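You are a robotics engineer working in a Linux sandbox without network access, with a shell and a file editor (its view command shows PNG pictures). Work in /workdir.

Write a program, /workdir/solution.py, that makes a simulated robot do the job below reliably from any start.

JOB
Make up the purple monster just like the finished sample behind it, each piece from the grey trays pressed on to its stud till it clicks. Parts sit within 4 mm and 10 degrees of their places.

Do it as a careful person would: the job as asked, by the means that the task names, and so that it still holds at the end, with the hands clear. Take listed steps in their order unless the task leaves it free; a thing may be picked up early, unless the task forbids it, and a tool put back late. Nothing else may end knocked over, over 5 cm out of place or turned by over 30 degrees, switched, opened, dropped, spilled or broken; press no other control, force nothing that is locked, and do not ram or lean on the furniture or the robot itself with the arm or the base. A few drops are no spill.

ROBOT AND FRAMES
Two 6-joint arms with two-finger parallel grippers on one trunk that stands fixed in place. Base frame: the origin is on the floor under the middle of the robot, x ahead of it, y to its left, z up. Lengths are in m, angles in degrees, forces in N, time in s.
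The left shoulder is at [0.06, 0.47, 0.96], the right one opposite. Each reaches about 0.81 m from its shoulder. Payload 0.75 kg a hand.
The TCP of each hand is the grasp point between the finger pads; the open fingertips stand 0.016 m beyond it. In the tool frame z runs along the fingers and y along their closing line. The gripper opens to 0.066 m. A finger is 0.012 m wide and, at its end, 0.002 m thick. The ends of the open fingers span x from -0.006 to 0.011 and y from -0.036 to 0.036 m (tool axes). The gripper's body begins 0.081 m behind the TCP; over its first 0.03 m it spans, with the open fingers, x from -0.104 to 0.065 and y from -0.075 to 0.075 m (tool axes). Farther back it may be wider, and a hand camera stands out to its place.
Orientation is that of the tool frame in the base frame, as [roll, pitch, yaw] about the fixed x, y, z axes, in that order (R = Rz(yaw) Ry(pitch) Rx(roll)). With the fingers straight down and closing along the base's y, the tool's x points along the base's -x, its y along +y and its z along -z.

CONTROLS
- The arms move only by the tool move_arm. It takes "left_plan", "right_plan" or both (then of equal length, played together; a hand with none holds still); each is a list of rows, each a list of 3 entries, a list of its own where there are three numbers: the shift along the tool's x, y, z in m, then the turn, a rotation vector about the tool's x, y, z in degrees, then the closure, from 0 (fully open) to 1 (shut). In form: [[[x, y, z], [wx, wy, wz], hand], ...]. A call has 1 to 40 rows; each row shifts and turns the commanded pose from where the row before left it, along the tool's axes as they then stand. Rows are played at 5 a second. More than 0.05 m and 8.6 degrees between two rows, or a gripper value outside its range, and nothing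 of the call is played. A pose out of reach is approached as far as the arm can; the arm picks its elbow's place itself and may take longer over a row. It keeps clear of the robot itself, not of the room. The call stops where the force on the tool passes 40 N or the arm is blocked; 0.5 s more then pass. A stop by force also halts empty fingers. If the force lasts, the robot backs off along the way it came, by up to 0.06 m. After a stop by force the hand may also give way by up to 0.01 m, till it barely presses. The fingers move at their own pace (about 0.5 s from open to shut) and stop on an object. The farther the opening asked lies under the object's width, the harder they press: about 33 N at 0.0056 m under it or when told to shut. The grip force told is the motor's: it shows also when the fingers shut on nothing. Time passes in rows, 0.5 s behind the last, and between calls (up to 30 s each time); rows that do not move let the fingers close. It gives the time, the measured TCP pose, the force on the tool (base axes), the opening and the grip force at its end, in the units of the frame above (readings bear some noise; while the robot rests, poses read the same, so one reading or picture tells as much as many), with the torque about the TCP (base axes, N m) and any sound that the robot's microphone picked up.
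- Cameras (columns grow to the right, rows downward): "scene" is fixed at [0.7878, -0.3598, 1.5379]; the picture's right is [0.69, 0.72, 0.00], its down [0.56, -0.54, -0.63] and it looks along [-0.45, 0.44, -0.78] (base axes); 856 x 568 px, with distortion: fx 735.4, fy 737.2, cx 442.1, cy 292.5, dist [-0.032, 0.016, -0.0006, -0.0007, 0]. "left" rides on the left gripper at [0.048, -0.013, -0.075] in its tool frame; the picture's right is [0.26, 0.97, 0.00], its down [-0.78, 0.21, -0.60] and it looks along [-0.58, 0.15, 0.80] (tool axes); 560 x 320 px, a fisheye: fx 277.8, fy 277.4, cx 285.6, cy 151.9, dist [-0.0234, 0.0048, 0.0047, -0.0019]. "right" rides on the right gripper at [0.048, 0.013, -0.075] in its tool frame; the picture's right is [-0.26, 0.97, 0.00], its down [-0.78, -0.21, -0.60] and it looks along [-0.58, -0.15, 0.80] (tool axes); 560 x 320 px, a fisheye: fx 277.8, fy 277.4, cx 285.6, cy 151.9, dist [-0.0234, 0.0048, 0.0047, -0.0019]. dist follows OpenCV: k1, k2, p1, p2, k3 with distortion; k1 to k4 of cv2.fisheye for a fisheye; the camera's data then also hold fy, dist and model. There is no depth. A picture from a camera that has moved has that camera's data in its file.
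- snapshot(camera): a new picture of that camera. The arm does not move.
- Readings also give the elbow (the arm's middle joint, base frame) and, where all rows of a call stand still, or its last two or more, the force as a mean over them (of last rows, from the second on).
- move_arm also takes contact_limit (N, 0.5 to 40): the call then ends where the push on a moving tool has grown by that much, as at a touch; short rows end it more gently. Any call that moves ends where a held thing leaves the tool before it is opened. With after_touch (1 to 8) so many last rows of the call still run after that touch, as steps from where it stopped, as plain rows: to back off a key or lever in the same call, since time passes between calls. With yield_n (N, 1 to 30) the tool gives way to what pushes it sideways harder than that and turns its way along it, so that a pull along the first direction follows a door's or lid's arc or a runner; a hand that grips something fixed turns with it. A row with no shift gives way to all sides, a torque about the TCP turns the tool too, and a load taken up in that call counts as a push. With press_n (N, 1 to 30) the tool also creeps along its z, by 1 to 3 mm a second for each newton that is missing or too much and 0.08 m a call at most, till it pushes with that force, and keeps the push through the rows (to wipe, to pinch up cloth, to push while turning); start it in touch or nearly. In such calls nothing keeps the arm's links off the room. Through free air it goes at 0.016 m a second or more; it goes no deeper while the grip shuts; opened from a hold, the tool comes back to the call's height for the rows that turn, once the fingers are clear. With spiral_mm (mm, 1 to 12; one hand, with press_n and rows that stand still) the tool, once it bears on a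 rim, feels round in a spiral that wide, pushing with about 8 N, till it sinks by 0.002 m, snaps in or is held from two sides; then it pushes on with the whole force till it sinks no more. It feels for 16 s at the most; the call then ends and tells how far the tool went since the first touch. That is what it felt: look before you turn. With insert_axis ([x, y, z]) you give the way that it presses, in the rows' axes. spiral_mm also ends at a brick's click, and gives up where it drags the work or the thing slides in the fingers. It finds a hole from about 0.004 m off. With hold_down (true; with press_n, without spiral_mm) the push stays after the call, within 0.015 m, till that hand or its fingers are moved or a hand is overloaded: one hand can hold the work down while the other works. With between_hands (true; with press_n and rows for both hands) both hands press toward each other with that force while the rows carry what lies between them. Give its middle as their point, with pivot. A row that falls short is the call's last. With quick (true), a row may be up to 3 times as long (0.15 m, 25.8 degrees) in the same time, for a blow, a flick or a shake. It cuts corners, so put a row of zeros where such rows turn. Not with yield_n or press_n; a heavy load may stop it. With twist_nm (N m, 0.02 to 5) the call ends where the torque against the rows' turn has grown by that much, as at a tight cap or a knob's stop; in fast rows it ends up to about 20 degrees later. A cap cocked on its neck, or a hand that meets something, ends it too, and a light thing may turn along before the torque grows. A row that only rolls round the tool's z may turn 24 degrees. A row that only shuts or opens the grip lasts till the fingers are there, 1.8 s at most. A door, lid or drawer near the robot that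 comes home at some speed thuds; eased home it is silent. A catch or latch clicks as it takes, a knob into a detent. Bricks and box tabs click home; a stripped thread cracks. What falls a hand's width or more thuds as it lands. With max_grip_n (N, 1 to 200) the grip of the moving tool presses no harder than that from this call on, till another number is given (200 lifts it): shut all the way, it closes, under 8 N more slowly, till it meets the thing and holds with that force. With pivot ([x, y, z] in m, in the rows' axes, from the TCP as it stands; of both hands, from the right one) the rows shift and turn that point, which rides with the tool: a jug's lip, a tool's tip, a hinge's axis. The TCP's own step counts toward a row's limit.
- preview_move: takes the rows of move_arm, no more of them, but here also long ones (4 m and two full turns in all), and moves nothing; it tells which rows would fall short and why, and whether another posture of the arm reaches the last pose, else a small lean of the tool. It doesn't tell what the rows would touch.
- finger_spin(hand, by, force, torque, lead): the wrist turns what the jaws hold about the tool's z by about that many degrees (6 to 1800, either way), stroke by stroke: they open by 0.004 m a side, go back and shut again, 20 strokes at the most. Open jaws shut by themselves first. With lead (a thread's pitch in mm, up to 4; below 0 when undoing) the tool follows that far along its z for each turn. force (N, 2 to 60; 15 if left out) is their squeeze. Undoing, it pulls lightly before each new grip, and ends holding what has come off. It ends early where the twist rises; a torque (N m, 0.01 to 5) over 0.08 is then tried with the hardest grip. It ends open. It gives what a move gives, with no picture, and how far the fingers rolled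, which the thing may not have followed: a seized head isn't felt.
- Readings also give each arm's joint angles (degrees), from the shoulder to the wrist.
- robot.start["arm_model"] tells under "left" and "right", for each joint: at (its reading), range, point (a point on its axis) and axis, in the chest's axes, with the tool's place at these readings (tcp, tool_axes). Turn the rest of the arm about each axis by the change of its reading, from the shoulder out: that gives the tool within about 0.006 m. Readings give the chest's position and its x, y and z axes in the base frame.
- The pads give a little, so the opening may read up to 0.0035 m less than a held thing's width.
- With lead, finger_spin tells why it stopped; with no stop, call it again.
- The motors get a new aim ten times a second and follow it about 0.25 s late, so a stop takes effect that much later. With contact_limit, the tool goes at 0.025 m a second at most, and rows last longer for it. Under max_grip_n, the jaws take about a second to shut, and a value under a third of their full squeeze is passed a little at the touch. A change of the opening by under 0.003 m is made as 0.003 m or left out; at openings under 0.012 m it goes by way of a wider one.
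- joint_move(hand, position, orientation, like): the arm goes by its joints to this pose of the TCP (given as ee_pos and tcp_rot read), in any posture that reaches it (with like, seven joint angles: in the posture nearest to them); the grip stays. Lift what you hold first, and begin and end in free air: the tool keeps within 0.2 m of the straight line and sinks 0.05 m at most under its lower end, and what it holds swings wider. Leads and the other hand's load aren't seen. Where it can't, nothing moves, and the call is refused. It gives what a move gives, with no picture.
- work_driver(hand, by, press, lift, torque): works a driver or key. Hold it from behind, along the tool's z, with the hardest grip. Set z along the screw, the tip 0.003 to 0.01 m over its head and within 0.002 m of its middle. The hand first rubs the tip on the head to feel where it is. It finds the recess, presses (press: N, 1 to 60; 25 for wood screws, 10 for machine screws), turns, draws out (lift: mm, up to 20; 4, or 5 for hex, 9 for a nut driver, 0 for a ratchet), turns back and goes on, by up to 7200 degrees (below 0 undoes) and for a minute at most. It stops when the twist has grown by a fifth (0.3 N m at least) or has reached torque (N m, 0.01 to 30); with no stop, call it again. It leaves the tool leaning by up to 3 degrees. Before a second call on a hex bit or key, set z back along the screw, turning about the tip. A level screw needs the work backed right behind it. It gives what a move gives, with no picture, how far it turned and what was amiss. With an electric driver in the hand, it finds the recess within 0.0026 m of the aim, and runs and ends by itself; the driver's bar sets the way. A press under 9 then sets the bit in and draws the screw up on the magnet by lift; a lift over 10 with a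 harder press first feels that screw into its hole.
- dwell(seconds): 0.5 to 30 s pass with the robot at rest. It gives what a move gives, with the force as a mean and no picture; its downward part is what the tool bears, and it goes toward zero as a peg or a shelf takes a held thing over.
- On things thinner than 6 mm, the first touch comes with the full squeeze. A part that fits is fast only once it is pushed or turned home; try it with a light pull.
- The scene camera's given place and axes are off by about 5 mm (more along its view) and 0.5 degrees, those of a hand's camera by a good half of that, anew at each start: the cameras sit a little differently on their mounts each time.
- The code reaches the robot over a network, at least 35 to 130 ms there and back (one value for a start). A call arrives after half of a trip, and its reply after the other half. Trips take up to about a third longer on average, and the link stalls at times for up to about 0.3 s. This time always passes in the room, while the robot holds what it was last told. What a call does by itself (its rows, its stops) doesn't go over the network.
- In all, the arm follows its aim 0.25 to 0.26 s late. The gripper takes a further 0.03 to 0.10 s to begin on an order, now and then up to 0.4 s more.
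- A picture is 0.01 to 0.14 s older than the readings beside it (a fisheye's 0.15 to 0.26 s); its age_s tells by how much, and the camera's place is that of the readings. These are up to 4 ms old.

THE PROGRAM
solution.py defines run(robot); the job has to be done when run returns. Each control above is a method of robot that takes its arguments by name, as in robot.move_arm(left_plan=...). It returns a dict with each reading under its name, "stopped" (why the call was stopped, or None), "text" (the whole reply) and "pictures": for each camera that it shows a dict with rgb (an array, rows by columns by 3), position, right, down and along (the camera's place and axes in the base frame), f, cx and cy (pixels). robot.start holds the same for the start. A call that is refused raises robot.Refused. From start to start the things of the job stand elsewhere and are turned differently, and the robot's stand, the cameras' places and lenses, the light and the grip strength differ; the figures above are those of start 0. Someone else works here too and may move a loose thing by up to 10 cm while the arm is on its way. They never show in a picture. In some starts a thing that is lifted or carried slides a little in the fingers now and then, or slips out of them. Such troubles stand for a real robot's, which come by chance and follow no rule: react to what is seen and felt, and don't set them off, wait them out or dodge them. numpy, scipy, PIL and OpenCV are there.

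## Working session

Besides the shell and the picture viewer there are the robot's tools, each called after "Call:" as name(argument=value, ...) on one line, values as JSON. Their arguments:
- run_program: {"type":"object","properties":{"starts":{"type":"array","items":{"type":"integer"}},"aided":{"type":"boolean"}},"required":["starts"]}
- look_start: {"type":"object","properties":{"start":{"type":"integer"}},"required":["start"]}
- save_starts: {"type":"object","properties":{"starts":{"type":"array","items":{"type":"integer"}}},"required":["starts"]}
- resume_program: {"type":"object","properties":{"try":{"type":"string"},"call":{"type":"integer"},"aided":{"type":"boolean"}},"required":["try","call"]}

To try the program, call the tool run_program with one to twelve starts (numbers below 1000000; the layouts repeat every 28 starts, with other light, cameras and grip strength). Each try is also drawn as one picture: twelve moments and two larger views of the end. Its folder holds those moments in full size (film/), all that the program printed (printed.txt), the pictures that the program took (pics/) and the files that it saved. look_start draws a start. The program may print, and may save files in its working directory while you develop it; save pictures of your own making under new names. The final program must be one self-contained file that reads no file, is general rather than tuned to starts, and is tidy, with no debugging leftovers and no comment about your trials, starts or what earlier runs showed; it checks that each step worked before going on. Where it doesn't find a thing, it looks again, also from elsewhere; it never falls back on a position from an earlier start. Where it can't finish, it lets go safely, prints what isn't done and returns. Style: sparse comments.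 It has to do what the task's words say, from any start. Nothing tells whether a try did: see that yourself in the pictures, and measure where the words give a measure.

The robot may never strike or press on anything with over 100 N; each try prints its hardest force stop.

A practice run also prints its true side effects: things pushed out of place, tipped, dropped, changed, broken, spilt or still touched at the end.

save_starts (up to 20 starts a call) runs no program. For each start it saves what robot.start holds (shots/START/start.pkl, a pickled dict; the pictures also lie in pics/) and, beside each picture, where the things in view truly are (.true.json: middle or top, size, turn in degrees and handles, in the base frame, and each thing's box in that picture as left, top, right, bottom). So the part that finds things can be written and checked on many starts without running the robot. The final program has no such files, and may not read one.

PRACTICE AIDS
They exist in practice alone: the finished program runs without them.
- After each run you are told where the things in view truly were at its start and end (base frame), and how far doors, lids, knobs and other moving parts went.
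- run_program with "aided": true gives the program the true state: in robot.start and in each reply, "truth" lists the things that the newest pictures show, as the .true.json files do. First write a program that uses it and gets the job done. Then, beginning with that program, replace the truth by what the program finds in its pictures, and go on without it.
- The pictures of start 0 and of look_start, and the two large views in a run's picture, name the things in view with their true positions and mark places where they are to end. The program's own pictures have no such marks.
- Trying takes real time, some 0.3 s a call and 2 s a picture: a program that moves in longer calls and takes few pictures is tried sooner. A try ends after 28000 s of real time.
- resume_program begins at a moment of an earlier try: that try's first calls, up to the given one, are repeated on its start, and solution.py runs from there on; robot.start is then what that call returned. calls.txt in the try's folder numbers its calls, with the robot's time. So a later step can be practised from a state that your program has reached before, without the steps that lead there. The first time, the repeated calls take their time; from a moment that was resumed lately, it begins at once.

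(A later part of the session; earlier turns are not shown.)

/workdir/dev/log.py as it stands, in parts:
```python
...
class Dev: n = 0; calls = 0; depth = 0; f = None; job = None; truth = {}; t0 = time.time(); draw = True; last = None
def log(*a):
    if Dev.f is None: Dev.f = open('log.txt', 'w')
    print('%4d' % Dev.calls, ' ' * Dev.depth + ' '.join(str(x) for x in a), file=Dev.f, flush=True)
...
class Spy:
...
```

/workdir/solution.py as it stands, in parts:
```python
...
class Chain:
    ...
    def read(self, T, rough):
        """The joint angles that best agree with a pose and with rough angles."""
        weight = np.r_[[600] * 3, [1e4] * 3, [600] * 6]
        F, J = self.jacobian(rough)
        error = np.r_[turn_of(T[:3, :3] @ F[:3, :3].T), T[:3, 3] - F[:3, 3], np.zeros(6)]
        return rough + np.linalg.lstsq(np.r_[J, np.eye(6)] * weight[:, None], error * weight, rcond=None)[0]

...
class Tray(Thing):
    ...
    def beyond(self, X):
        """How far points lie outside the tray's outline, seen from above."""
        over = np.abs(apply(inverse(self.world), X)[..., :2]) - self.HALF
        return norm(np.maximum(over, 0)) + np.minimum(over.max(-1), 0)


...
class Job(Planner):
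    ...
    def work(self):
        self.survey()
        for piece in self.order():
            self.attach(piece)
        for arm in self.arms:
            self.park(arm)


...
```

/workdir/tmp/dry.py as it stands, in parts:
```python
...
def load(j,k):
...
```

```bash
cd /workdir; cat src/i_job.py; cat dev/log.py dev/dbg.py; cat tmp/dry.py; cat build.py
```

```text
# ---------------------------------------------------------------- the job

# Each push aims the socket this far from home (mm) and leans on it with this force (N).
PUSHES = (3, 0), (1, 3), (0, 6), (0, 9), (0, 12), (0, 15), (0, 18), (0, 22), (0, 26)
# Where the socket is aimed in turn, along the line of sight and across it (mm).
AIMS = (0, 0), (0, 0), (1.8, 0), (-1.8, 0), (0, 1.8), (0, -1.8)
HOLD_FORCE = 20


class Job(Planner):
    def __init__(self, robot):
        super().__init__(robot)
        self.held_down = None

    def travel(self, arm, goal, opening=None):
        if not arm.in_step:
            arm.jump(arm.q)
        opening = None if arm.load else opening
        path = self.way_to(arm, goal, max(arm.width, opening or 0))
        arm.follow(path, opening)
        if np.abs(arm.q - path[-1]).max() > 2.5 * DEG:
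            arm.jump(path[-1])

    def park(self, arm):
        if not arm.parked:
            x = self.field.centre[0] - 0.07 if self.field else 0.26
            self.travel(arm, pose(DOWN, [x, 0.58 if arm is self.left else -0.45, 0.94 if self.field else 1.02]))
            arm.parked = True

    def view(self, arm, point, distance, askew=0):
        """Looks at a point from a distance; gives the picture, or None if the arm can't get there."""
        T = self.viewpoint(arm, point, distance, askew)
        if T is not None:
            self.park(arm.other)
            self.travel(arm, T, FULL_WIDTH)
            return self.look(arm)
        return None

    def nearer(self, point):
        return min(self.arms, key=lambda arm: norm(point - arm.shoulder) + 0.1 * bool(arm.load))

    def scan(self, things, centre, reach, distance, offsets):
        """Looks around a point till these things are found, or the views are used up."""
        for offset in offsets:
            if any(thing.lost for thing in things):
                point = np.r_[centre[:2] + offset, TABLE_Z + 0.01]
                arm = self.nearer(point)
                view = self.view(arm, point, distance, -np.degrees(heading(point - arm.shoulder)))
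                for thing in things:
                    if view and thing.lost:
                        self.spot(arm, view, thing, point, reach)

    def survey(self):
        """Finds the body, the sample and the trays, and learns how the arms and their cameras truly stand."""
        left, body = self.left, self.body
        self.park(self.right)
        for x, y in product((0.28, 0.2), (0.22, 0.1, 0.34, -0.02, 0.46)):
            if body.lost or self.sample.lost:
                self.travel(left, pose(DOWN, [x, y, 1.1]), FULL_WIDTH)
                view = self.look(left)
                if not body.lost or self.spot(left, view, body, np.array([x + 0.17, y, TABLE_Z]), 0.3):
                    if self.sample.lost and self.spot(left, view, self.sample, body.middle + 0.16 * EX, 0.17):
                        self.read_sample(left, view)
        if body.lost or self.sample.lost:
            raise Trouble('the body or the sample was not found')
        views = {left: ((0.28, -45), (0.22, 0), (0.28, 45)), self.right: ((0.3, 0), (0.21, 15))}
        loose = sorted(self.pieces, key=lambda piece: piece.kind == 'big eye')
        for arm, tray, side in zip(self.arms, self.trays, (1, -1)):
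            for distance, askew in views[arm]:
                self.view(arm, body.middle, distance, askew)
            for offset in (0.32, 0.22, 0.42, 0.52):
                if tray.lost:
                    self.scan([tray], body.middle + [-0.04, side * offset, 0], 0.2, 0.42, [(0, 0)])
            if tray.lost:
                raise Trouble('a tray was not found')
            self.scan(loose, tray.middle, 0.15, 0.34, [(0, 0)])
        for tray in self.trays[::-1]:
            self.scan(loose, tray.middle, 0.17, 0.3, [(0, 0.06), (0, -0.06)])
        self.fence()

    def find(self, thing):
        """Looks for a missing thing where it last was, then around there, then all over the table."""
        around = [(0, 0)] + [0.11 * level(a)[:2] for a in np.arange(6) * 60 * DEG]
        distance = 0.24 if isinstance(thing, Piece) else 0.36
        if thing.known:
            self.scan([thing], thing.middle, 0.15, distance, around)
        everywhere = [(x, y) for x in (0, 0.13, -0.08) for y in np.arange(-0.48, 0.5, 0.16)]
        self.scan([thing], self.field.centre, 0.17, distance + 0.06, everywhere)
        if thing.lost:
            raise Trouble(f'the {thing.name} was not found')

    def take_hold(self, arm, thing, grasp, opening, widths):
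        """Comes down on a thing, looking as it goes, and shuts the fingers; grasp() gives the hand's pose."""
        self.park(arm.other)
        self.travel(arm, backed(grasp(), 0.055 if isinstance(thing, Piece) else 0.035), opening)
        self.look(arm, thing)
        arm.move(backed(grasp(), 0.022))
        self.look(arm, thing)
        G = grasp()
        arm.move(backed(G, 0.006), step=0.01)
        if arm.arrive(G, G[:3, 3] - backed(G, 1)[:3, 3], tolerance=1.2 * MM, tries=3) < 4 * MM:
            arm.play([], 0, still=3)
            if widths[0] < arm.width < widths[1]:
                thing.hang_on(arm)
                arm.load = thing
                return
            arm.play([], opening, still=3)
        thing.doubt(10, 5)
        raise Trouble(f'the fingers missed the {thing.name}')

    def let_go(self, arm, parent=None):
        """Eases off, opens a little and draws back."""
        thing = arm.load
        arm.play([arm.q + arm.lead(arm.q, 0)], still=1)
        thing.hang_on(parent)
        arm.load = None
        if thing is self.body:
            W = thing.world
            thing.put(pose(turn(EZ * heading(W[:3, 0])), [*W[:2, 3], TABLE_Z]), spread(6 * EZ, 3 * (EX + EY)))
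        else:
            thing.loosen(spread(2, 1))
        arm.play([], arm.width + 10 * MM, still=3)
        arm.wobble.loosen(spread(0.3, 0.7))
        arm.move(backed(arm.world, 0.045), step=0.012)

    def pick(self, arm, piece, grasp):
        widths = piece.width - 4.5 * MM, piece.width + 1.5 * MM
        self.take_hold(arm, piece, lambda: piece.grasp(piece.world, *grasp), piece.width + 13 * MM, widths)
        piece.loosen(spread(np.array([3, 1, 3]), np.array([0.4, 2, 0.4])))
        piece.tie(np.array([np.zeros(3), 2 * piece.anchor]), [EY, EY], 0, 0.15 * MM, arm)
        arm.move(backed(arm.world, 0.04), step=0.012)
        self.look(arm)

    def set_down(self, arm, piece):
        T = self.stopover(arm, piece, partial(self.placing, arm, piece, piece.T))[1]
        if T is None:
            raise Trouble(f'there is no place for the {piece.name}')
        rest = T @ piece.T
        self.park(arm.other)
        self.travel(arm, backed(T, 0.035))
        self.look(arm)
        R = aligned(T[:3, :3], piece.T[:3, 2], rest[:3, 2])
        T = pose(R, rest[:3, 3] - R @ piece.T[:3, 3])
        arm.move(shifted(T, 0.006 * EZ), step=0.01)
        arm.arrive(shifted(T, -1 * MM * EZ), -EZ, tolerance=3 * MM, tries=2)
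        self.let_go(arm)
        self.look(arm)

    def present(self, piece):
        """Slides and turns the body, by a pin of its face, till the piece's side lies handy."""
        side = [p for p in self.pieces if not p.fixed and p.stud[:3, 2] @ piece.stud[:3, 2] > 0.9]
        for _ in range(5):
            goal = self.station(side)
            if goal is None:
                return
            path = self.track(goal)
            held, count = self.handle(path)
            self.take_hold(self.left, self.body, lambda: self.body.world @ held, 0.02, (3 * MM, 8 * MM))
            held = inverse(self.body.T)
            self.left.move(*[shifted(W @ held, 1 * MM * EZ) for W in path[:count]], step=0.015)
            self.let_go(self.left)
            self.look(self.left)
            if self.body.lost:
                self.find(self.body)
        raise Trouble('the body does not come to lie right')

    def hold_down(self, piece, left_poses):
        """Presses the body on the table with the right hand's shut fingertips."""
        arm, body = self.right, self.body
        T = self.holding(piece, body.world, left_poses)[1]
        if T is None:
            raise Trouble('the right hand cannot hold the body')
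        held = inverse(body.world) @ T
        self.travel(arm, backed(T, 0.04), 0.016)
        self.look(arm, body)
        arm.move(shifted(body.world @ held, 0.012 * EZ), step=0.01, opening=0)
        arm.arrive(shifted(body.world @ held, 0.004 * EZ), -EZ, TIP_CORNER, tolerance=1.5 * MM, tries=2)
        self.held_down = arm.aim
        touch, give = arm.aim + arm.rates(arm.q, -EZ) * 0.005, arm.give(-EZ, TIP_CORNER)
        arm.creep([touch + give * force for force in np.linspace(0, HOLD_FORCE, 9)])
        body.doubt(1, 1)
        if apply(arm.world, TIP_CORNER)[2] < TABLE_Z + BODY_TOP - 0.015:
            raise Trouble('the right hand missed the body')

    def release(self):
        arm, aim, self.held_down = self.right, self.held_down, None
        if aim is not None:
            arm.play(np.linspace(arm.aim, aim, 5)[1:], still=1)
            arm.move(backed(arm.world, 0.04))
            self.body.doubt(1, 1)

    def push(self, arm, piece):
        """Pushes harder step by step; tells whether the piece clicked home."""
        axis = (self.body.world @ piece.stud)[:3, 2]
        start, away = arm.aim, self.misfit(piece)[2]
        rate, give = arm.rates(arm.q, -axis), arm.give(-axis, piece.T[:3, 3])
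        for gap, force in PUSHES:
            aim = start + rate * (away - gap * MM) + give * force
            arm.creep([(arm.aim + aim) / 2, aim])
            self.check_load(arm)
            if arm.clicked:
                return True
            if force >= 6 and self.misfit(piece)[2] > 5.2 * MM:
                break
        arm.creep(np.linspace(arm.aim, start - rate * 4 * MM, 5)[1:])
        return False

    def press_on(self, arm, piece):
        def goal(gap, aim=(0, 0)):
            S = body.world @ piece.stud
            R = aligned(body.world[:3, :3] @ hand, piece.T[:3, 2], S[:3, 2])
            across = unit(np.cross(S[:3, 2], S[:3, 3] - arm.camera.world[:3, 3]))
            offset = (aim[0] * np.cross(across, S[:3, 2]) + aim[1] * across) * MM + gap * S[:3, 2]
            return pose(R, S[:3, 3] + offset - R @ piece.T[:3, 3])

        body = self.body
        T = self.placing(arm, piece, piece.T)[1]
        if T is None:
            raise Trouble(f'the {piece.name} sits badly in the hand')
        hand, axis = body.world[:3, :3].T @ T[:3, :3], (body.world @ piece.stud)[:3, 2]
        self.travel(arm, before_stud(T, axis))
        self.look(arm, body)
        if not piece.on_top:
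            self.hold_down(piece, (goal(0), arm.world))
        arm.move(shifted(goal(0.014), 0.004 * EZ), step=0.012)
        for aim in AIMS:
            self.look(arm, body)
            for _ in range(3):
                arm.arrive(goal(0.009, aim), -axis, piece.T[:3, 3])
                self.look(arm, body)
                off = apply(arm.world, piece.T[:3, 3]) - apply(goal(0.009, aim), piece.T[:3, 3])
                if norm(np.cross(off, axis)) < 0.9 * MM:
                    break
            piece.fixed = self.push(arm, piece)
            body.doubt(1.5, 1.5)
            if piece.fixed:
                return self.confirm(arm, piece)
            piece.doubt(2, 1)
        raise Trouble(f'the {piece.name} does not go on')

    def confirm(self, arm, piece):
        self.let_go(arm, self.body)
        piece.put(piece.stud, spread(1, 0.5), self.body)
        if piece.on_top:
            self.body.cover(piece)
        self.release()
        self.look(arm)

    def recover(self):
        """Brings both hands into free air, whatever they were doing."""
        for arm in self.arms:
            with suppress(Trouble):
                arm.play([], still=2)
                self.check_load(arm)
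            with suppress(Trouble):
                if arm.load is self.body:
                    self.let_go(arm)
                elif arm.load and not self.body.missing and norm(self.misfit(arm.load)) < 0.012:
                    arm.move(shifted(arm.world, 0.012 * (self.body.world @ arm.load.stud)[:3, 2]), step=0.004)
        with suppress(Trouble):
            self.release()
        for arm in self.arms:
            with suppress(Trouble):
                if arm.world[2, 3] < TABLE_Z + 0.09:
                    arm.move(backed(arm.world, 0.04), step=0.012)

    def advance(self, piece):
        """Takes a piece one stage on: on to its stud, or to where the other hand can reach it."""
        for thing in [self.body] + self.trays:
            if thing.lost:
                self.find(thing)
        for arm in self.arms:
            if arm.load:
                self.set_down(arm, arm.load)
        if piece.lost:
            self.find(piece)
        if not piece.on_top:
            self.present(piece)
        arm, grasp, direct = self.route(piece)
        self.pick(arm, piece, grasp)
        if direct:
            self.press_on(arm, piece)
        else:
            self.set_down(arm, piece)

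    def attach(self, piece):
        for _ in range(10):
            if not piece.fixed:
                try:
                    self.advance(piece)
                except Trouble as trouble:
                    print(f'{piece.name}: {trouble}')
                    self.recover()

    def order(self):
        """One arm's side, the horns, the other side and the legs, so the body turns one way; then the face."""
        def rank(piece):
            if piece.on_top:
                return 4, piece.kind == 'nose'
            x, y, _ = piece.stud[:3, 2].round()
            return {(first, 0): 0, (0, 1): 1, (-first, 0): 2, (0, -1): 3}[x, y], piece.kind == 'ear'

        first = 1 if self.body.world[1, 0] > 0 else -1
        return sorted(self.pieces, key=rank)

    def work(self):
        self.survey()
        for piece in self.order():
            self.attach(piece)
        for arm in self.arms:
            self.park(arm)


def run(robot):
    job = Job(robot)
    job.work()
    left_over = [piece.name for piece in job.pieces if not piece.fixed]
    print('Not done: ' + ', '.join(left_over) if left_over else 'All pieces clicked on.')
cv2.setNumThreads(1)
class Dev: n = 0; calls = 0; depth = 0; f = None; job = None; truth = {}; t0 = time.time(); draw = True; last = None
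def log(*a):
    if Dev.f is None: Dev.f = open('log.txt', 'w')
    print('%4d' % Dev.calls, ' ' * Dev.depth + ' '.join(str(x) for x in a), file=Dev.f, flush=True)
def show(x):
    if isinstance(x, Thing): return x.name
    if isinstance(x, Arm): return x.side
    if isinstance(x, np.ndarray) and x.shape == (4, 4):
        return '<%.0f %.0f %.0f h%.0f t%.0f>' % (*(x[:3, 3] / MM), heading(-x[:3, 0] if x[2, 2] < 0 else x[:3, 0]) / DEG, np.degrees(np.arccos(min(1, abs(x[2, 2])))))
    if isinstance(x, (list, tuple)): return '[' + ' '.join(show(y) for y in x[:4]) + ']'
    if isinstance(x, (float, np.floating)): return '%.3g' % x
    if isinstance(x, np.ndarray): return np.array2string(x, precision=3)
    return '' if callable(x) or isinstance(x, View) else str(x)
def trace(cls, name, after=None):
    f = getattr(cls, name)
    def g(self, *a, **k):
        log(name, *[show(x) for x in a]); Dev.depth += 1; t = time.process_time()
        try:
            r = f(self, *a, **k)
            if r is not None and not isinstance(r, View): log('->', show(r), '%.1fs' % (time.process_time() - t))
            if after: after(self, *a)
            return r
        except Trouble as e:
            if not getattr(e, 'told', 0): log('TROUBLE', e); e.told = 1
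            raise
        finally: Dev.depth -= 1
    setattr(cls, name, g)
def inhand(j, arm, piece, *a): log('in hand', piece.T[:3, 3] / MM, piece.T[:3, 2], 'w', arm.width)
for n in 'survey find take_hold set_down present hold_down press_on push confirm recover advance route station handle inspect study'.split():
    if hasattr(Job, n): trace(Job, n)
trace(Job, 'pick', inhand)
_settle = World.settle
def settle(self, arm, view, things):
    r = _settle(self, arm, view, things); Dev.last = r[2]; sc, sh, _ = r
    weak = ['%s %s %s' % (t.name, '-' if sc[t] is None else '%.2f' % sc[t], np.array(sh[t])) for t in sc if (sh[t] and min(sh[t]) < .5) or len(things) == 1]
    if weak: log('  weak:' if len(things) > 1 else '  found:', '; '.join(weak))
    lost = [t.name for t in sc if t.lost]
    if lost: log('  LOST', lost)
    return r
World.settle = settle
_locate = Sight.locate
def locate(self, thing, centre, reach, penalty):
    r = _locate(self, thing, centre, reach, penalty)
    if reach < .04 and r[0] > .35: log('  locate', thing.name, '%.2f' % r[0], r[2] / MM, r[1][:, 2])
    return r
Sight.locate = locate
_look = World.look
def look(self, arm, *needed):
    T0, b0, t = arm.world, self.body.world, time.process_time(); p = arm.load if isinstance(arm.load, Piece) else None; h0 = p.T if p else None; Dev.n += 1; n = Dev.n; Dev.last = None
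    try: return _look(self, arm, *needed)
    finally:
        d, e = inverse(T0) @ arm.world, inverse(b0) @ self.body.world
        txt = ' held %s %.1f misfit %s' % ((p.T - h0)[:3, 3] / MM, apart(p.T, h0)[1] / DEG, self.misfit(p) / MM) if p and p.parent is arm else ''
        log('look %d %s %s tool %.1f %.1f body %.1f %.1f%s %.1fs' % (n, arm.side, show(arm.world), norm(d[:3, 3]) / MM, norm(turn_of(d)) / DEG, norm(e[:2, 3]) / MM, turn_of(e)[2] / DEG, txt, time.process_time() - t))
        if Dev.last and Dev.draw: draw(Dev.last, 'v%03d.jpg' % n)
World.look = look
_arrive = Arm.arrive
def arrive(self, T, direction, point=np.zeros(3), **k):
    c = Dev.calls; r = _arrive(self, T, direction, point, **k); log('arrive', (apply(self.world, point) - apply(T, point)) / MM, Dev.calls - c); return r
Arm.arrive = arrive
_creep = Arm.creep
def creep(self, aims):
    _creep(self, aims)
    if sys._getframe(1).f_code.co_name == 'push': log('pushed', Dev.job.misfit(self.load) / MM, 'F', np.array(self.reply[self.side + '_contact_force']), self.width, self.reply.get('heard', ''))
    if sys._getframe(1).f_code.co_name == 'hold_down': log('held', (apply(self.world, TIP_CORNER)[2] - TABLE_Z - BODY_TOP) / MM, 'F', np.array(self.reply[self.side + '_contact_force']))
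Arm.creep = creep
class Spy:
    def __init__(s, robot):
        s.robot, s.start, s.Refused = robot, robot.start, robot.Refused; s.f = open('replies.pkl', 'wb'); pickle.dump(robot.start, s.f)
    def __getattr__(s, name):
        def call(**k):
            r = getattr(s.robot, name)(**k); Dev.calls += 1; keep = dict(r)
            keep['pictures'] = {c: {a: b for a, b in p.items() if a != 'rgb'} for c, p in r.get('pictures', {}).items()}
            pickle.dump((name, k, keep), s.f); s.f.flush()
            if name == 'joint_move': log('JUMP', k['hand'])
            if r.get('heard') and r['heard'] != 'snap': log('HEARD', r['heard'])
            if r.get('stopped'): log('STOPPED', r['stopped'])
            return r
        return call
_init = Job.__init__
def init(self, robot): _init(self, robot); Dev.job = self
Job.__init__ = init
_run = run
def run(robot):
    try: _run(Spy(robot))
    except Exception: log(traceback.format_exc()); raise
    finally: log('END real %.0f cpu %.0f' % (time.time() - Dev.t0, time.process_time()))


# ---- development helpers
import pickle, time, sys, os, traceback
np.set_printoptions(precision=2, suppress=True, linewidth=200)
def draw(sight, name=None, scale=1.5):
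    v = sight.view
    im = cv2.resize((v.rgb[:, :, ::-1] * 255).astype(np.uint8), None, fx=scale, fy=scale)
    sight.places()
    pt = lambda u: tuple(((u + .5) * scale - .5).round().astype(int).tolist())
    for k, (f, s, _) in enumerate(sight.parts):
        if s.colours:
            for u in sight.in_sight(k)[1]: cv2.circle(im, pt(u), 0, (0, 0, 255), -1)
    for f in getattr(sight, 'found', []):
        for u in f[3]: cv2.circle(im, pt(u), 0, (0, 255, 0), -1)
    im = im[::-1, ::-1].copy() if v.fisheye else im
    if name: cv2.imwrite(name, im, [cv2.IMWRITE_JPEG_QUALITY, 88])
    return im
import sys,os,pickle
os.environ['OMP_NUM_THREADS']=os.environ['OPENBLAS_NUM_THREADS']='1'
src=''.join(open(p).read() for p in sorted(__import__('glob').glob('/workdir/src/*.py'))+['/workdir/dev/dbg.py','/workdir/dev/log.py'])
open('/workdir/tmp/drylib%d.py'%os.getpid(),'w').write(src); exec(compile(src,'/workdir/tmp/drylib%d.py'%os.getpid(),'exec'))
class Fake:
    def __init__(s,k): s.start=pickle.load(open(f'/workdir/shots/{k}/start.pkl','rb'))
def follow(s,path,opening=None):
    s.q=s.aim=path[-1]; s.parked=False; Dev.calls+=1
    if opening is not None: s.width=opening
def play(s,aims,opening=None,still=0):
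    Dev.calls+=1
    if opening==0:
        p=min([p for p in Dev.job.pieces if not p.fixed],key=lambda p:norm(p.middle-s.world[:3,3])); s.width=p.width-.0013 if norm(p.middle-s.world[:3,3])<.03 else .005
    elif opening is not None: s.width=opening
def arrive(s,T,*a,**k): s.q=s.aim=s.reach(T); Dev.calls+=2; return 0
Arm.follow=follow; Arm.play=play; Arm.arrive=arrive; Arm.creep=lambda s,a:None; Arm.jump=lambda s,q:setattr(s,'in_step',True); World.look=lambda s,arm,*n:None
def push(s,arm,piece): log('push at',show(arm.world),np.degrees(arm.q).round()); return True
Job.push=push
def load(j,k):
    T=pickle.load(open(f'/workdir/tmp/lay{k}.pkl','rb')); get=lambda n:[t for t in T if n in t['name'] and t['centre'][2]<.79]
    def flat(t,c,yaw): t.found_at(pose(turn(EZ*yaw*DEG),[c[0],c[1],TABLE_Z]))
    b=get('monster body')[0]; flat(j.body,b['centre'],b['yaw']); s=[t for t in T if 'finished' in t['name']]
    flat(j.sample,*((s[0]['centre'],s[0]['yaw']+90) if s else (np.array(b['centre'])+[.15,0,0],0)))
    used=set()
    for p in j.pieces:
        c=[t for t in get(p.name if p.kind in CUFFS else 'monster belly button' if p.kind=='button' else 'monster '+p.kind) if tuple(np.round(t['centre'],2)) not in used][0]; used.add(tuple(np.round(c['centre'],2)))
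        R=turn(EZ*c['yaw']*DEG)@turn(-EX*c['tilt']*DEG); 
        if p.kind=='horn' and R[1,2]>-.5: R=turn(EZ*(c['yaw']+180)*DEG)@turn(EY*90*DEG)
        p.found_at(p.resting(R,np.r_[c['centre'][:2],TRAY_Z]))
    leg=get('leg')[0]; yaw=leg['yaw']; c=np.mean([t['centre'] for t in get('-footed')+get('-handed')],0)+level((yaw+90)*DEG)*.03; flat(j.trays[0],c,yaw)
    ft=get('face tray'); flat(j.trays[1],*((ft[0]['centre'],ft[0]['yaw']) if ft else (np.mean([p.middle for p in j.pieces if p.on_top or p.kind=='ear'],0),get('monster nose')[0]['yaw'])))
    j.fence()
if __name__=='__main__':
  for k in map(int,sys.argv[1:]):
    Dev.f=open(f'/workdir/tmp/dry{k}.txt','w'); Dev.calls=0; t0=time.time(); j=Job(Fake(k)); load(j,k); j.survey=lambda:None; j.inspect=lambda:[]
    try: j.work()
    except Exception: traceback.print_exc()
    Dev.f.flush(); L=open(f'/workdir/tmp/dry{k}.txt').read()
    print(k,'left over',[p.name for p in j.pieces if not p.fixed],'drags',L.count('handle'),'relays',L.count('set_down'),'right',L.count('press_on right'),'%.0fs'%(time.time()-t0),flush=True)
os.remove('/workdir/tmp/drylib%d.py'%os.getpid())
import sys,glob
parts=sorted(glob.glob('/workdir/src/*.py'))+sys.argv[2:]
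open(sys.argv[1],'w').write(''.join(open(p).read() for p in parts))
```

```bash
cd /workdir/tmp; (timeout 560 python dry.py 1 7 11 12 2 3 4 5 6 8 > dryA.log 2>&1 &) ; timeout 560 python dry.py 13 16 19 9 10 14 15 17 18 20 > dryB.log 2>&1; sleep 5; cat dryA.log dryB.log | cut -c1-200
```

```text
yellow-handed arm: there is no room to work on the body
yellow-handed arm: there is no room to work on the body
yellow-handed arm: there is no room to work on the body
yellow-handed arm: there is no room to work on the body
yellow-handed arm: there is no room to work on the body
yellow-handed arm: there is no room to work on the body
yellow-handed arm: there is no room to work on the body
yellow-handed arm: there is no room to work on the body
yellow-handed arm: there is no room to work on the body
yellow-handed arm: there is no room to work on the body
first ear: there is no room to work on the body
first ear: there is no room to work on the body
first ear: there is no room to work on the body
first ear: there is no room to work on the body
first ear: there is no room to work on the body
first ear: there is no room to work on the body
first ear: there is no room to work on the body
first ear: there is no room to work on the body
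first ear: there is no room to work on the body
first ear: there is no room to work on the body
red-footed leg: there is no room to work on the body
red-footed leg: there is no room to work on the body
red-footed leg: there is no room to work on the body
red-footed leg: there is no room to work on the body
red-footed leg: there is no room to work on the body
red-footed leg: there is no room to work on the body
red-footed leg: there is no room to work on the body
red-footed leg: there is no room to work on the body
red-footed leg: there is no room to work on the body
red-footed leg: there is no room to work on the body
yellow-footed leg: there is no room to work on the body
yellow-footed leg: there is no room to work on the body
yellow-footed leg: there is no room to work on the body
yellow-footed leg: there is no room to work on the body
yellow-footed leg: there is no room to work on the body
yellow-footed leg: there is no room to work on the body
yellow-footed leg: there is no room to work on the body
yellow-footed leg: there is no room to work on the body
yellow-footed leg: there is no room to work on the body
yellow-footed leg: there is no room to work on the body
1 left over ['yellow-handed arm', 'red-footed leg', 'yellow-footed leg', 'first ear'] drags 2 relays 2 right 0 44s
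7 left over [] drags 4 relays 5 right 0 28s
first horn: there is no room to work on the body
first horn: there is no room to work on the body
first horn: there is no room to work on the body
first horn: there is no room to work on the body
first horn: there is no room to work on the body
first horn: there is no room to work on the body
first horn: there is no room to work on the body
first horn: there is no room to work on the body
first horn: there is no room to work on the body
first horn: there is no room to work on the body
second horn: there is no room to work on the body
second horn: there is no room to work on the body
second horn: there is no room to work on the body
second horn: there is no room to work on the body
second horn: there is no room to work on the body
second horn: there is no room to work on the body
second horn: there is no room to work on the body
second horn: there is no room to work on the body
second horn: there is no room to work on the body
second horn: there is no room to work on the body
11 left over ['first horn', 'second horn', 'first ear', 'second ear'] drags 3 relays 22 right 2 82s
red-handed arm: there is no room to work on the body
red-handed arm: there is no room to work on the body
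red-handed arm: there is no room to work on the body
red-handed arm: there is no room to work on the body
red-handed arm: there is no room to work on the body
red-handed arm: there is no room to work on the body
red-handed arm: there is no room to work on the body
red-handed arm: there is no room to work on the body
red-handed arm: there is no room to work on the body
red-handed arm: there is no room to work on the body
second ear: there is no room to work on the body
second ear: there is no room to work on the body
second ear: there is no room to work on the body
second ear: there is no room to work on the body
second ear: there is no room to work on the body
second ear: there is no room to work on the body
second ear: there is no room to work on the body
second ear: there is no room to work on the body
second ear: there is no room to work on the body
second ear: there is no room to work on the body
red-footed leg: there is no room to work on the body
red-footed leg: there is no room to work on the body
red-footed leg: there is no room to work on the body
red-footed leg: there is no room to work on the body
red-footed leg: there is no room to work on the body
red-footed leg: there is no room to work on the body
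red-footed leg: there is no room to work on the body
red-footed leg: there is no room to work on the body
red-footed leg: there is no room to work on the body
red-footed leg: there is no room to work on the body
yellow-footed leg: there is no room to work on the body
yellow-footed leg: there is no room to work on the body
yellow-footed leg: there is no room to work on the body
yellow-footed leg: there is no room to work on the body
yellow-footed leg: there is no room to work on the body
yellow-footed leg: there is no room to work on the body
yellow-footed leg: there is no room to work on the body
yellow-footed leg: there is no room to work on the body
yellow-footed leg: there is no room to work on the body
yellow-footed leg: there is no room to work on the body
12 left over ['red-handed arm', 'red-footed leg', 'yellow-footed leg', 'second ear'] drags 2 relays 4 right 0 45s
first horn: no hand can take the first horn
first horn: no hand can take the first horn
first horn: no hand can take the first horn
first horn: no hand can take the first horn
first horn: no hand can take the first horn
first horn: no hand can take the first horn
first horn: no hand can take the first horn
first horn: no hand can take the first horn
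first horn: no hand can take the first horn
first horn: no hand can take the first horn
2 left over ['first horn'] drags 4 relays 3 right 1 54s
3 left over [] drags 4 relays 0 right 1 29s
4 left over [] drags 4 relays 3 right 2 50s
13 left over [] drags 4 relays 1 right 0 22s
16 left over [] drags 4 relays 0 right 0 18s
19 left over [] drags 4 relays 2 right 0 25s
9 left over [] drags 4 relays 5 right 1 36s
10 left over [] drags 4 relays 4 right 0 43s
14 left over [] drags 5 relays 5 right 1 48s
15 left over [] drags 4 relays 2 right 1 29s
17 left over [] drags 4 relays 5 right 3 44s
18 left over [] drags 4 relays 1 right 0 38s
20 left over [] drags 4 relays 5 right 0 52s
```

```bash
cd /workdir; sleep 60; tail -3 tmp/dryA.log; python - <<'E'
import re
s=open('tmp/dry.py').read()
s=s.replace("    try: j.work()\n","    import io,contextlib,collections; out=io.StringIO()\n    try:\n        with contextlib.redirect_stdout(out): j.work()\n")
s=s.replace("'%.0fs'%(time.time()-t0),flush=True)","'%.0fs'%(time.time()-t0),dict(collections.Counter(out.getvalue().splitlines())),flush=True)")
open('tmp/dry.py','w').write(s)
E
python build.py solution.py dev/dbg.py dev/log.py
```

```text
3 left over [] drags 4 relays 0 right 1 29s
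4 left over [] drags 4 relays 3 right 2 50s
5 left over ['second ear'] drags 4 relays 11 right 5 55s
```

Call:
run_program(starts=[3], aided=true)

```text
start 3: the program crashed; ended at 34 s after 15 calls; force stops 0; side effects: none; picture: runs/019_start3/film.png
truly, at the start (base frame, m): monster body middle [0.381, 0.173, 0.771], turned 61.0 degrees; monster big eye middle [0.335, -0.155, 0.766], turned -93.0 degrees; monster nose middle [0.337, -0.1, 0.762], turned -93.0 degrees; monster small eye middle [0.262, 0.019, 0.765], turned -93.0 degrees; monster belly button middle [0.26, -0.036, 0.76], turned -93.0 degrees; monster horn middle [0.38, 0.579, 0.765], turned 80.0 degrees; monster ear middle [0.342, 0.015, 0.766], turned -93.0 degrees; monster yellow-handed arm middle [0.286, 0.453, 0.764], turned -96.0 degrees; monster red-footed leg middle [0.304, 0.617, 0.767], turned -96.0 degrees; monster small eye middle [0.257, -0.091, 0.765], turned -93.0 degrees; monster belly button middle [0.255, -0.146, 0.76], turned -93.0 degrees; monster horn middle [0.371, 0.484, 0.765], turned 80.0 degrees; monster ear middle [0.34, -0.045, 0.766], turned -93.0 degrees; monster red-handed arm middle [0.296, 0.563, 0.764], turned -96.0 degrees; monster yellow-footed leg middle [0.293, 0.508, 0.767], turned -96.0 degrees; face tray middle [0.298, -0.068, 0.755], turned -93.0 degrees
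truly, at the end (base frame, m): monster body middle [0.381, 0.173, 0.771], turned 61.0 degrees; monster big eye middle [0.335, -0.155, 0.766], turned -93.0 degrees; monster nose middle [0.337, -0.1, 0.762], turned -93.0 degrees; monster small eye middle [0.262, 0.019, 0.765], turned -93.0 degrees; monster belly button middle [0.26, -0.036, 0.76], turned -93.0 degrees; monster horn middle [0.38, 0.579, 0.765], turned 80.0 degrees; monster ear middle [0.342, 0.015, 0.766], turned -93.0 degrees; monster yellow-handed arm middle [0.286, 0.453, 0.764], turned -96.0 degrees; monster red-footed leg middle [0.304, 0.617, 0.767], turned -96.0 degrees; monster small eye middle [0.257, -0.091, 0.765], turned -93.0 degrees; monster belly button middle [0.255, -0.146, 0.76], turned -93.0 degrees; monster horn middle [0.371, 0.484, 0.765], turned 80.0 degrees; monster ear middle [0.34, -0.045, 0.766], turned -93.0 degrees; monster red-handed arm middle [0.296, 0.563, 0.764], turned -96.0 degrees; monster yellow-footed leg middle [0.293, 0.508, 0.767], turned -96.0 degrees; limb tray middle [0.323, 0.53, 0.755], turned -96.0 degrees
encountered in scalar divide
  shares += [fit / due] * bool(due >= (40 if isinstance(thing, Body) else 10))
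Traceback (most recent call last):
  File "solution.py", line 2004, in run
    try: _run(Spy(robot))
         ~~~~^^^^^^^^^^^^
  File "solution.py", line 1898, in run
    job.work()
    ~~~~~~~~^^
  File "solution.py", line 1889, in work
    self.survey()
    ~~~~~~~~~~~^^
  File "solution.py", line 1938, in g
    r = f(self, *a, **k)
  File "solution.py", line 1658, in survey
    self.scan(loose, tray.middle, 0.15, 0.34, [(0, 0)])
    ~~~~~~~~~^^^^^^^^^^^^^^^^^^^^^^^^^^^^^^^^^^^^^^^^^^
  File "solution.py", line 1633, in scan
    self.spot(arm, view, thing, point, reach)
    ~~~~~~~~~^^^^^^^^^^^^^^^^^^^^^^^^^^^^^^^^
  File "solution.py", line 1230, in spot
    point = sight.locate(thing, np.r_[centre[:2], floor + thing.height(thing.postures[0])], reach, penalty)[2]
            ~~~~~~~~~~~~^^^^^^^^^^^^^^^^^^^^^^^^^^^^^^^^^^^^^^^^^^^^^^^^^^^^^^^^^^^^^^^^^^^^^^^^^^^^^^^^^^^
  File "solution.py", line 1962, in locate
    r = _locate(self, thing, centre, reach, penalty)
  File "solution.py", line 1098, in locate
    barred = 9.0 * (np.abs(X - centre).max(-1) > reach) + penalty(X)
                                                          ~~~~~~~^^^
  File "solution.py", line 1215, in unlikely
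    cost += (self.ground(X) < TRAY_Z) * (0.05 if self.field else 9)
             ~~~~~~~~~~~^^^
  File "solution.py", line 1154, in ground
    on_tray = np.any([tray.known and tray.beyond(X) < 0 for tray in self.trays], 0)
ValueError: setting an array element with a sequence. The requested array has an inhomogeneous shape after 1 dimensions. The detected shape was (2,) + inhomogeneous part.
```

```bash
cd /workdir; python - <<'E'
import re
def sub(p,a,b):
    s=open(p).read(); assert s.count(a)==1,(p,a,s.count(a)); open(p,'w').write(s.replace(a,b))
sub('src/g_world.py',"[tray.known and tray.beyond(X) < 0 for tray in self.trays]","[tray.beyond(X) < 0 for tray in self.trays if tray.known]")
sub('src/f_sight.py',"            shares += [fit / due] * bool(due >= (40 if isinstance(thing, Body) else 10))\n","            if due >= (40 if isinstance(thing, Body) else 10):\n                shares.append(fit / due)\n")
s=open('dev/log.py').read()
s=s.replace("_run = run\n","""class Keep(pickle.Pickler):
    def persistent_id(s, o):
        if isinstance(o, Spy): return 'ROBOT'
        return s.names.get(id(o))
class Fetch(pickle.Unpickler):
    def persistent_load(s, n): return s.robot if n == 'ROBOT' else globals()[n]
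def keep(job):
    if not isinstance(job.left.robot, Spy): return
    with open('state%04d.pkl' % Dev.calls, 'wb') as f:
        p = Keep(f); p.names = {id(v): k for k, v in globals().items() if isinstance(v, (type, Solid)) and getattr(v, '__module__', '') == Job.__module__}; p.dump((job, Dev.n))
def fetch(path, robot):
    u = Fetch(open(path, 'rb')); u.robot = robot; Dev.job, Dev.n = u.load(); Dev.calls = int(path[-8:-4]); return Dev.job
_advance = Job.advance
def advance(self, piece): keep(self); return _advance(self, piece)
Job.advance = advance
_run = run
""")
s=s.replace("    try: _run(Spy(robot))\n","""    try:
        spy = Spy(robot)
        if 'arm_model' not in robot.start or robot.start['time_s'] > 1:
            job = fetch(open('/workdir/tmp/resume.txt').read().strip(), spy); job.survey = lambda: None; globals()['Job'] = type('Job', (), {'__new__': lambda c, r: job, '__module__': 'x'}) if 0 else Job
            _new, Job.__new__, Job.__init__ = Job.__new__, (lambda c, *a: job), (lambda s, r: None); del job.survey; Job.survey = lambda s: None
        _run(spy)
""")
open('dev/log.py','w').write(s)
E
cat > tmp/ed.py <<'E'
def sub(p,a,b):
    p='/workdir/'+p; s=open(p).read(); assert s.count(a)==1,(p,a,s.count(a)); open(p,'w').write(s.replace(a,b))
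E
cat runs/019_start3/log.txt | head -40; ls runs/019_start3 runs/019_start3/pics; head -20 runs/019_start3/calls.txt | cut -c1-150; python build.py solution.py dev/dbg.py dev/log.py
```

```text
   0 survey
   1  JUMP right
   3  JUMP left
   5  look 1 left <280 219 1102 h-0 t0> tool 0.0 0.0 body 0.0 0.0 0.1s
   5    locate body 1.08 [381. 181. 794.] [0. 0. 1.]
   5    found: body 0.98 [1. 1.]
   5    locate sample 0.44 [525.61 198.68 830.58] [0. 0. 1.]
   5    found: sample 0.72 [0.87]
   7  look 2 left <365 206 983 h-87 t1> tool 5.1 2.0 body 3.3 2.1 0.3s
   9  look 3 left <355 177 928 h-43 t1> tool 1.6 0.8 body 1.1 0.6 0.3s
  11  look 4 left <332 152 981 h1 t0> tool 0.2 0.1 body 0.3 -0.1 0.3s
  13  look 5 left <245 455 1079 h2 t0> tool 1.4 0.4 body 1.1 -0.2 0.2s
  13    locate tray 0.69 [328.19 522.84 758.  ] [0. 0. 1.]
  13    found: tray 1.00 [1.]
  15  look 6 left <261 510 1005 h-4 t0> tool 0.9 0.1 body 0.7 0.1 0.2s
  15 Traceback (most recent call last):
  File "solution.py", line 2004, in run
    try: _run(Spy(robot))
         ~~~~^^^^^^^^^^^^
  File "solution.py", line 1898, in run
    job.work()
    ~~~~~~~~^^
  File "solution.py", line 1889, in work
    self.survey()
    ~~~~~~~~~~~^^
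  File "solution.py", line 1938, in g
    r = f(self, *a, **k)
  File "solution.py", line 1658, in survey
    self.scan(loose, tray.middle, 0.15, 0.34, [(0, 0)])
    ~~~~~~~~~^^^^^^^^^^^^^^^^^^^^^^^^^^^^^^^^^^^^^^^^^^
  File "solution.py", line 1633, in scan
    self.spot(arm, view, thing, point, reach)
    ~~~~~~~~~^^^^^^^^^^^^^^^^^^^^^^^^^^^^^^^^
  File "solution.py", line 1230, in spot
    point = sight.locate(thing, np.r_[centre[:2], floor + thing.height(thing.postures[0])], reach, penalty)[2]
            ~~~~~~~~~~~~^^^^^^^^^^^^^^^^^^^^^^^^^^^^^^^^^^^^^^^^^^^^^^^^^^^^^^^^^^^^^^^^^^^^^^^^^^^^^^^^^^^
  File "solution.py", line 1962, in locate
    r = _locate(self, thing, centre, reach, penalty)
  File "solution.py", line 1098, in locate
    barred = 9.0 * (np.abs(X - centre).max(-1) > reach) + penalty(X)
runs/019_start3:
calls.txt
film
film.png
log.txt
pics
printed.txt
replies.pkl
solution.py
v001.jpg
v002.jpg
v003.jpg
v004.jpg
v005.jpg
v006.jpg

runs/019_start3/pics:
000_left.json
000_left.png
000_right.json
000_right.png
000_scene.json
000_scene.png
006_left.json
006_left.png
009_left.json
009_left.png
011_left.json
011_left.png
014_left.json
014_left.png
017_left.json
017_left.png
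019_left.json
019_left.png
1 0.9 s joint_move
2 7.2 s move_arm
3 8.0 s joint_move
4 10.2 s move_arm
5 10.3 s snapshot
6 16.5 s move_arm
7 16.6 s snapshot
8 20.2 s move_arm
9 20.4 s snapshot
10 23.9 s move_arm
11 24.1 s snapshot
12 29.9 s move_arm
13 30.1 s snapshot
14 33.9 s move_arm
15 34.0 s snapshot
```

```bash
cd /workdir; python - <<'E'
s=open('dev/log.py').read()
i=s.index("        if 'arm_model' not in"); j=s.index("        _run(spy)")
s=s[:i]+"""        if robot.start['time_s'] > 1:
            job = fetch(open('/workdir/tmp/resume.txt').read().strip(), spy)
            Job.__new__, Job.__init__, Job.survey = staticmethod(lambda c, *a: job), (lambda s, r: None), (lambda s: None)
"""+s[j:]
open('dev/log.py','w').write(s)
E
python build.py solution.py dev/dbg.py dev/log.py; cat tmp/dryA.log | tail -2 | cut -c1-200
```

```text
6 left over [] drags 4 relays 4 right 2 53s
8 left over [] drags 4 relays 4 right 2 53s
```

Call:
run_program(starts=[3], aided=true)

```text
start 3: the program ran to its end; ended at 2283 s after 1098 calls; force stops 0; side effects: none; picture: runs/020_start3/film.png
truly, at the start (base frame, m): monster body middle [0.381, 0.173, 0.771], turned 61.0 degrees; monster big eye middle [0.335, -0.155, 0.766], turned -93.0 degrees; monster nose middle [0.337, -0.1, 0.762], turned -93.0 degrees; monster small eye middle [0.262, 0.019, 0.765], turned -93.0 degrees; monster belly button middle [0.26, -0.036, 0.76], turned -93.0 degrees; monster horn middle [0.38, 0.579, 0.765], turned 80.0 degrees; monster ear middle [0.342, 0.015, 0.766], turned -93.0 degrees; monster yellow-handed arm middle [0.286, 0.453, 0.764], turned -96.0 degrees; monster red-footed leg middle [0.304, 0.617, 0.767], turned -96.0 degrees; monster small eye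 middle [0.257, -0.091, 0.765], turned -93.0 degrees; monster belly button middle [0.255, -0.146, 0.76], turned -93.0 degrees; monster horn middle [0.371, 0.484, 0.765], turned 80.0 degrees; monster ear middle [0.34, -0.045, 0.766], turned -93.0 degrees; monster red-handed arm middle [0.296, 0.563, 0.764], turned -96.0 degrees; monster yellow-footed leg middle [0.293, 0.508, 0.767], turned -96.0 degrees; face tray middle [0.298, -0.068, 0.755], turned -93.0 degrees
truly, at the end (base frame, m): monster body middle [0.295, 0.192, 0.771], turned -173.0 degrees; monster big eye middle [0.3, 0.152, 0.808], turned -27.0 degrees; monster nose middle [0.296, 0.186, 0.804], turned -111.0 degrees; monster small eye middle [0.265, 0.159, 0.807], turned -70.0 degrees; monster belly button middle [0.309, 0.236, 0.801], turned -66.0 degrees; monster horn middle [0.331, 0.103, 0.771], turned -173.0 degrees; monster ear middle [0.228, 0.148, 0.771], turned 97.0 degrees; monster yellow-handed arm middle [0.381, 0.218, 0.771], turned -83.0 degrees; monster red-footed leg middle [0.308, 0.297, 0.771], turned 7.0 degrees; monster small eye middle [0.333, 0.166, 0.807], turned -27.0 degrees; monster belly button middle [0.272, 0.232, 0.801], turned -23.0 degrees; monster horn middle [0.281, 0.098, 0.771], turned 7.0 degrees; monster ear middle [0.371, 0.165, 0.771], turned -83.0 degrees; monster red-handed arm middle [0.206, 0.198, 0.771], turned 97.0 degrees; monster yellow-footed leg middle [0.259, 0.291, 0.771], turned 7.0 degrees; limb tray middle [0.323, 0.53, 0.755], turned -96.0 degrees
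red-handed arm: the body is not where it was
red-handed arm: the red-handed arm does not go on
red-handed arm: the red-handed arm does not go on
red-handed arm: the red-handed arm does not go on
first ear: the body is not where it was
big eye: the big eye sits badly in the hand
All pieces clicked on.
```

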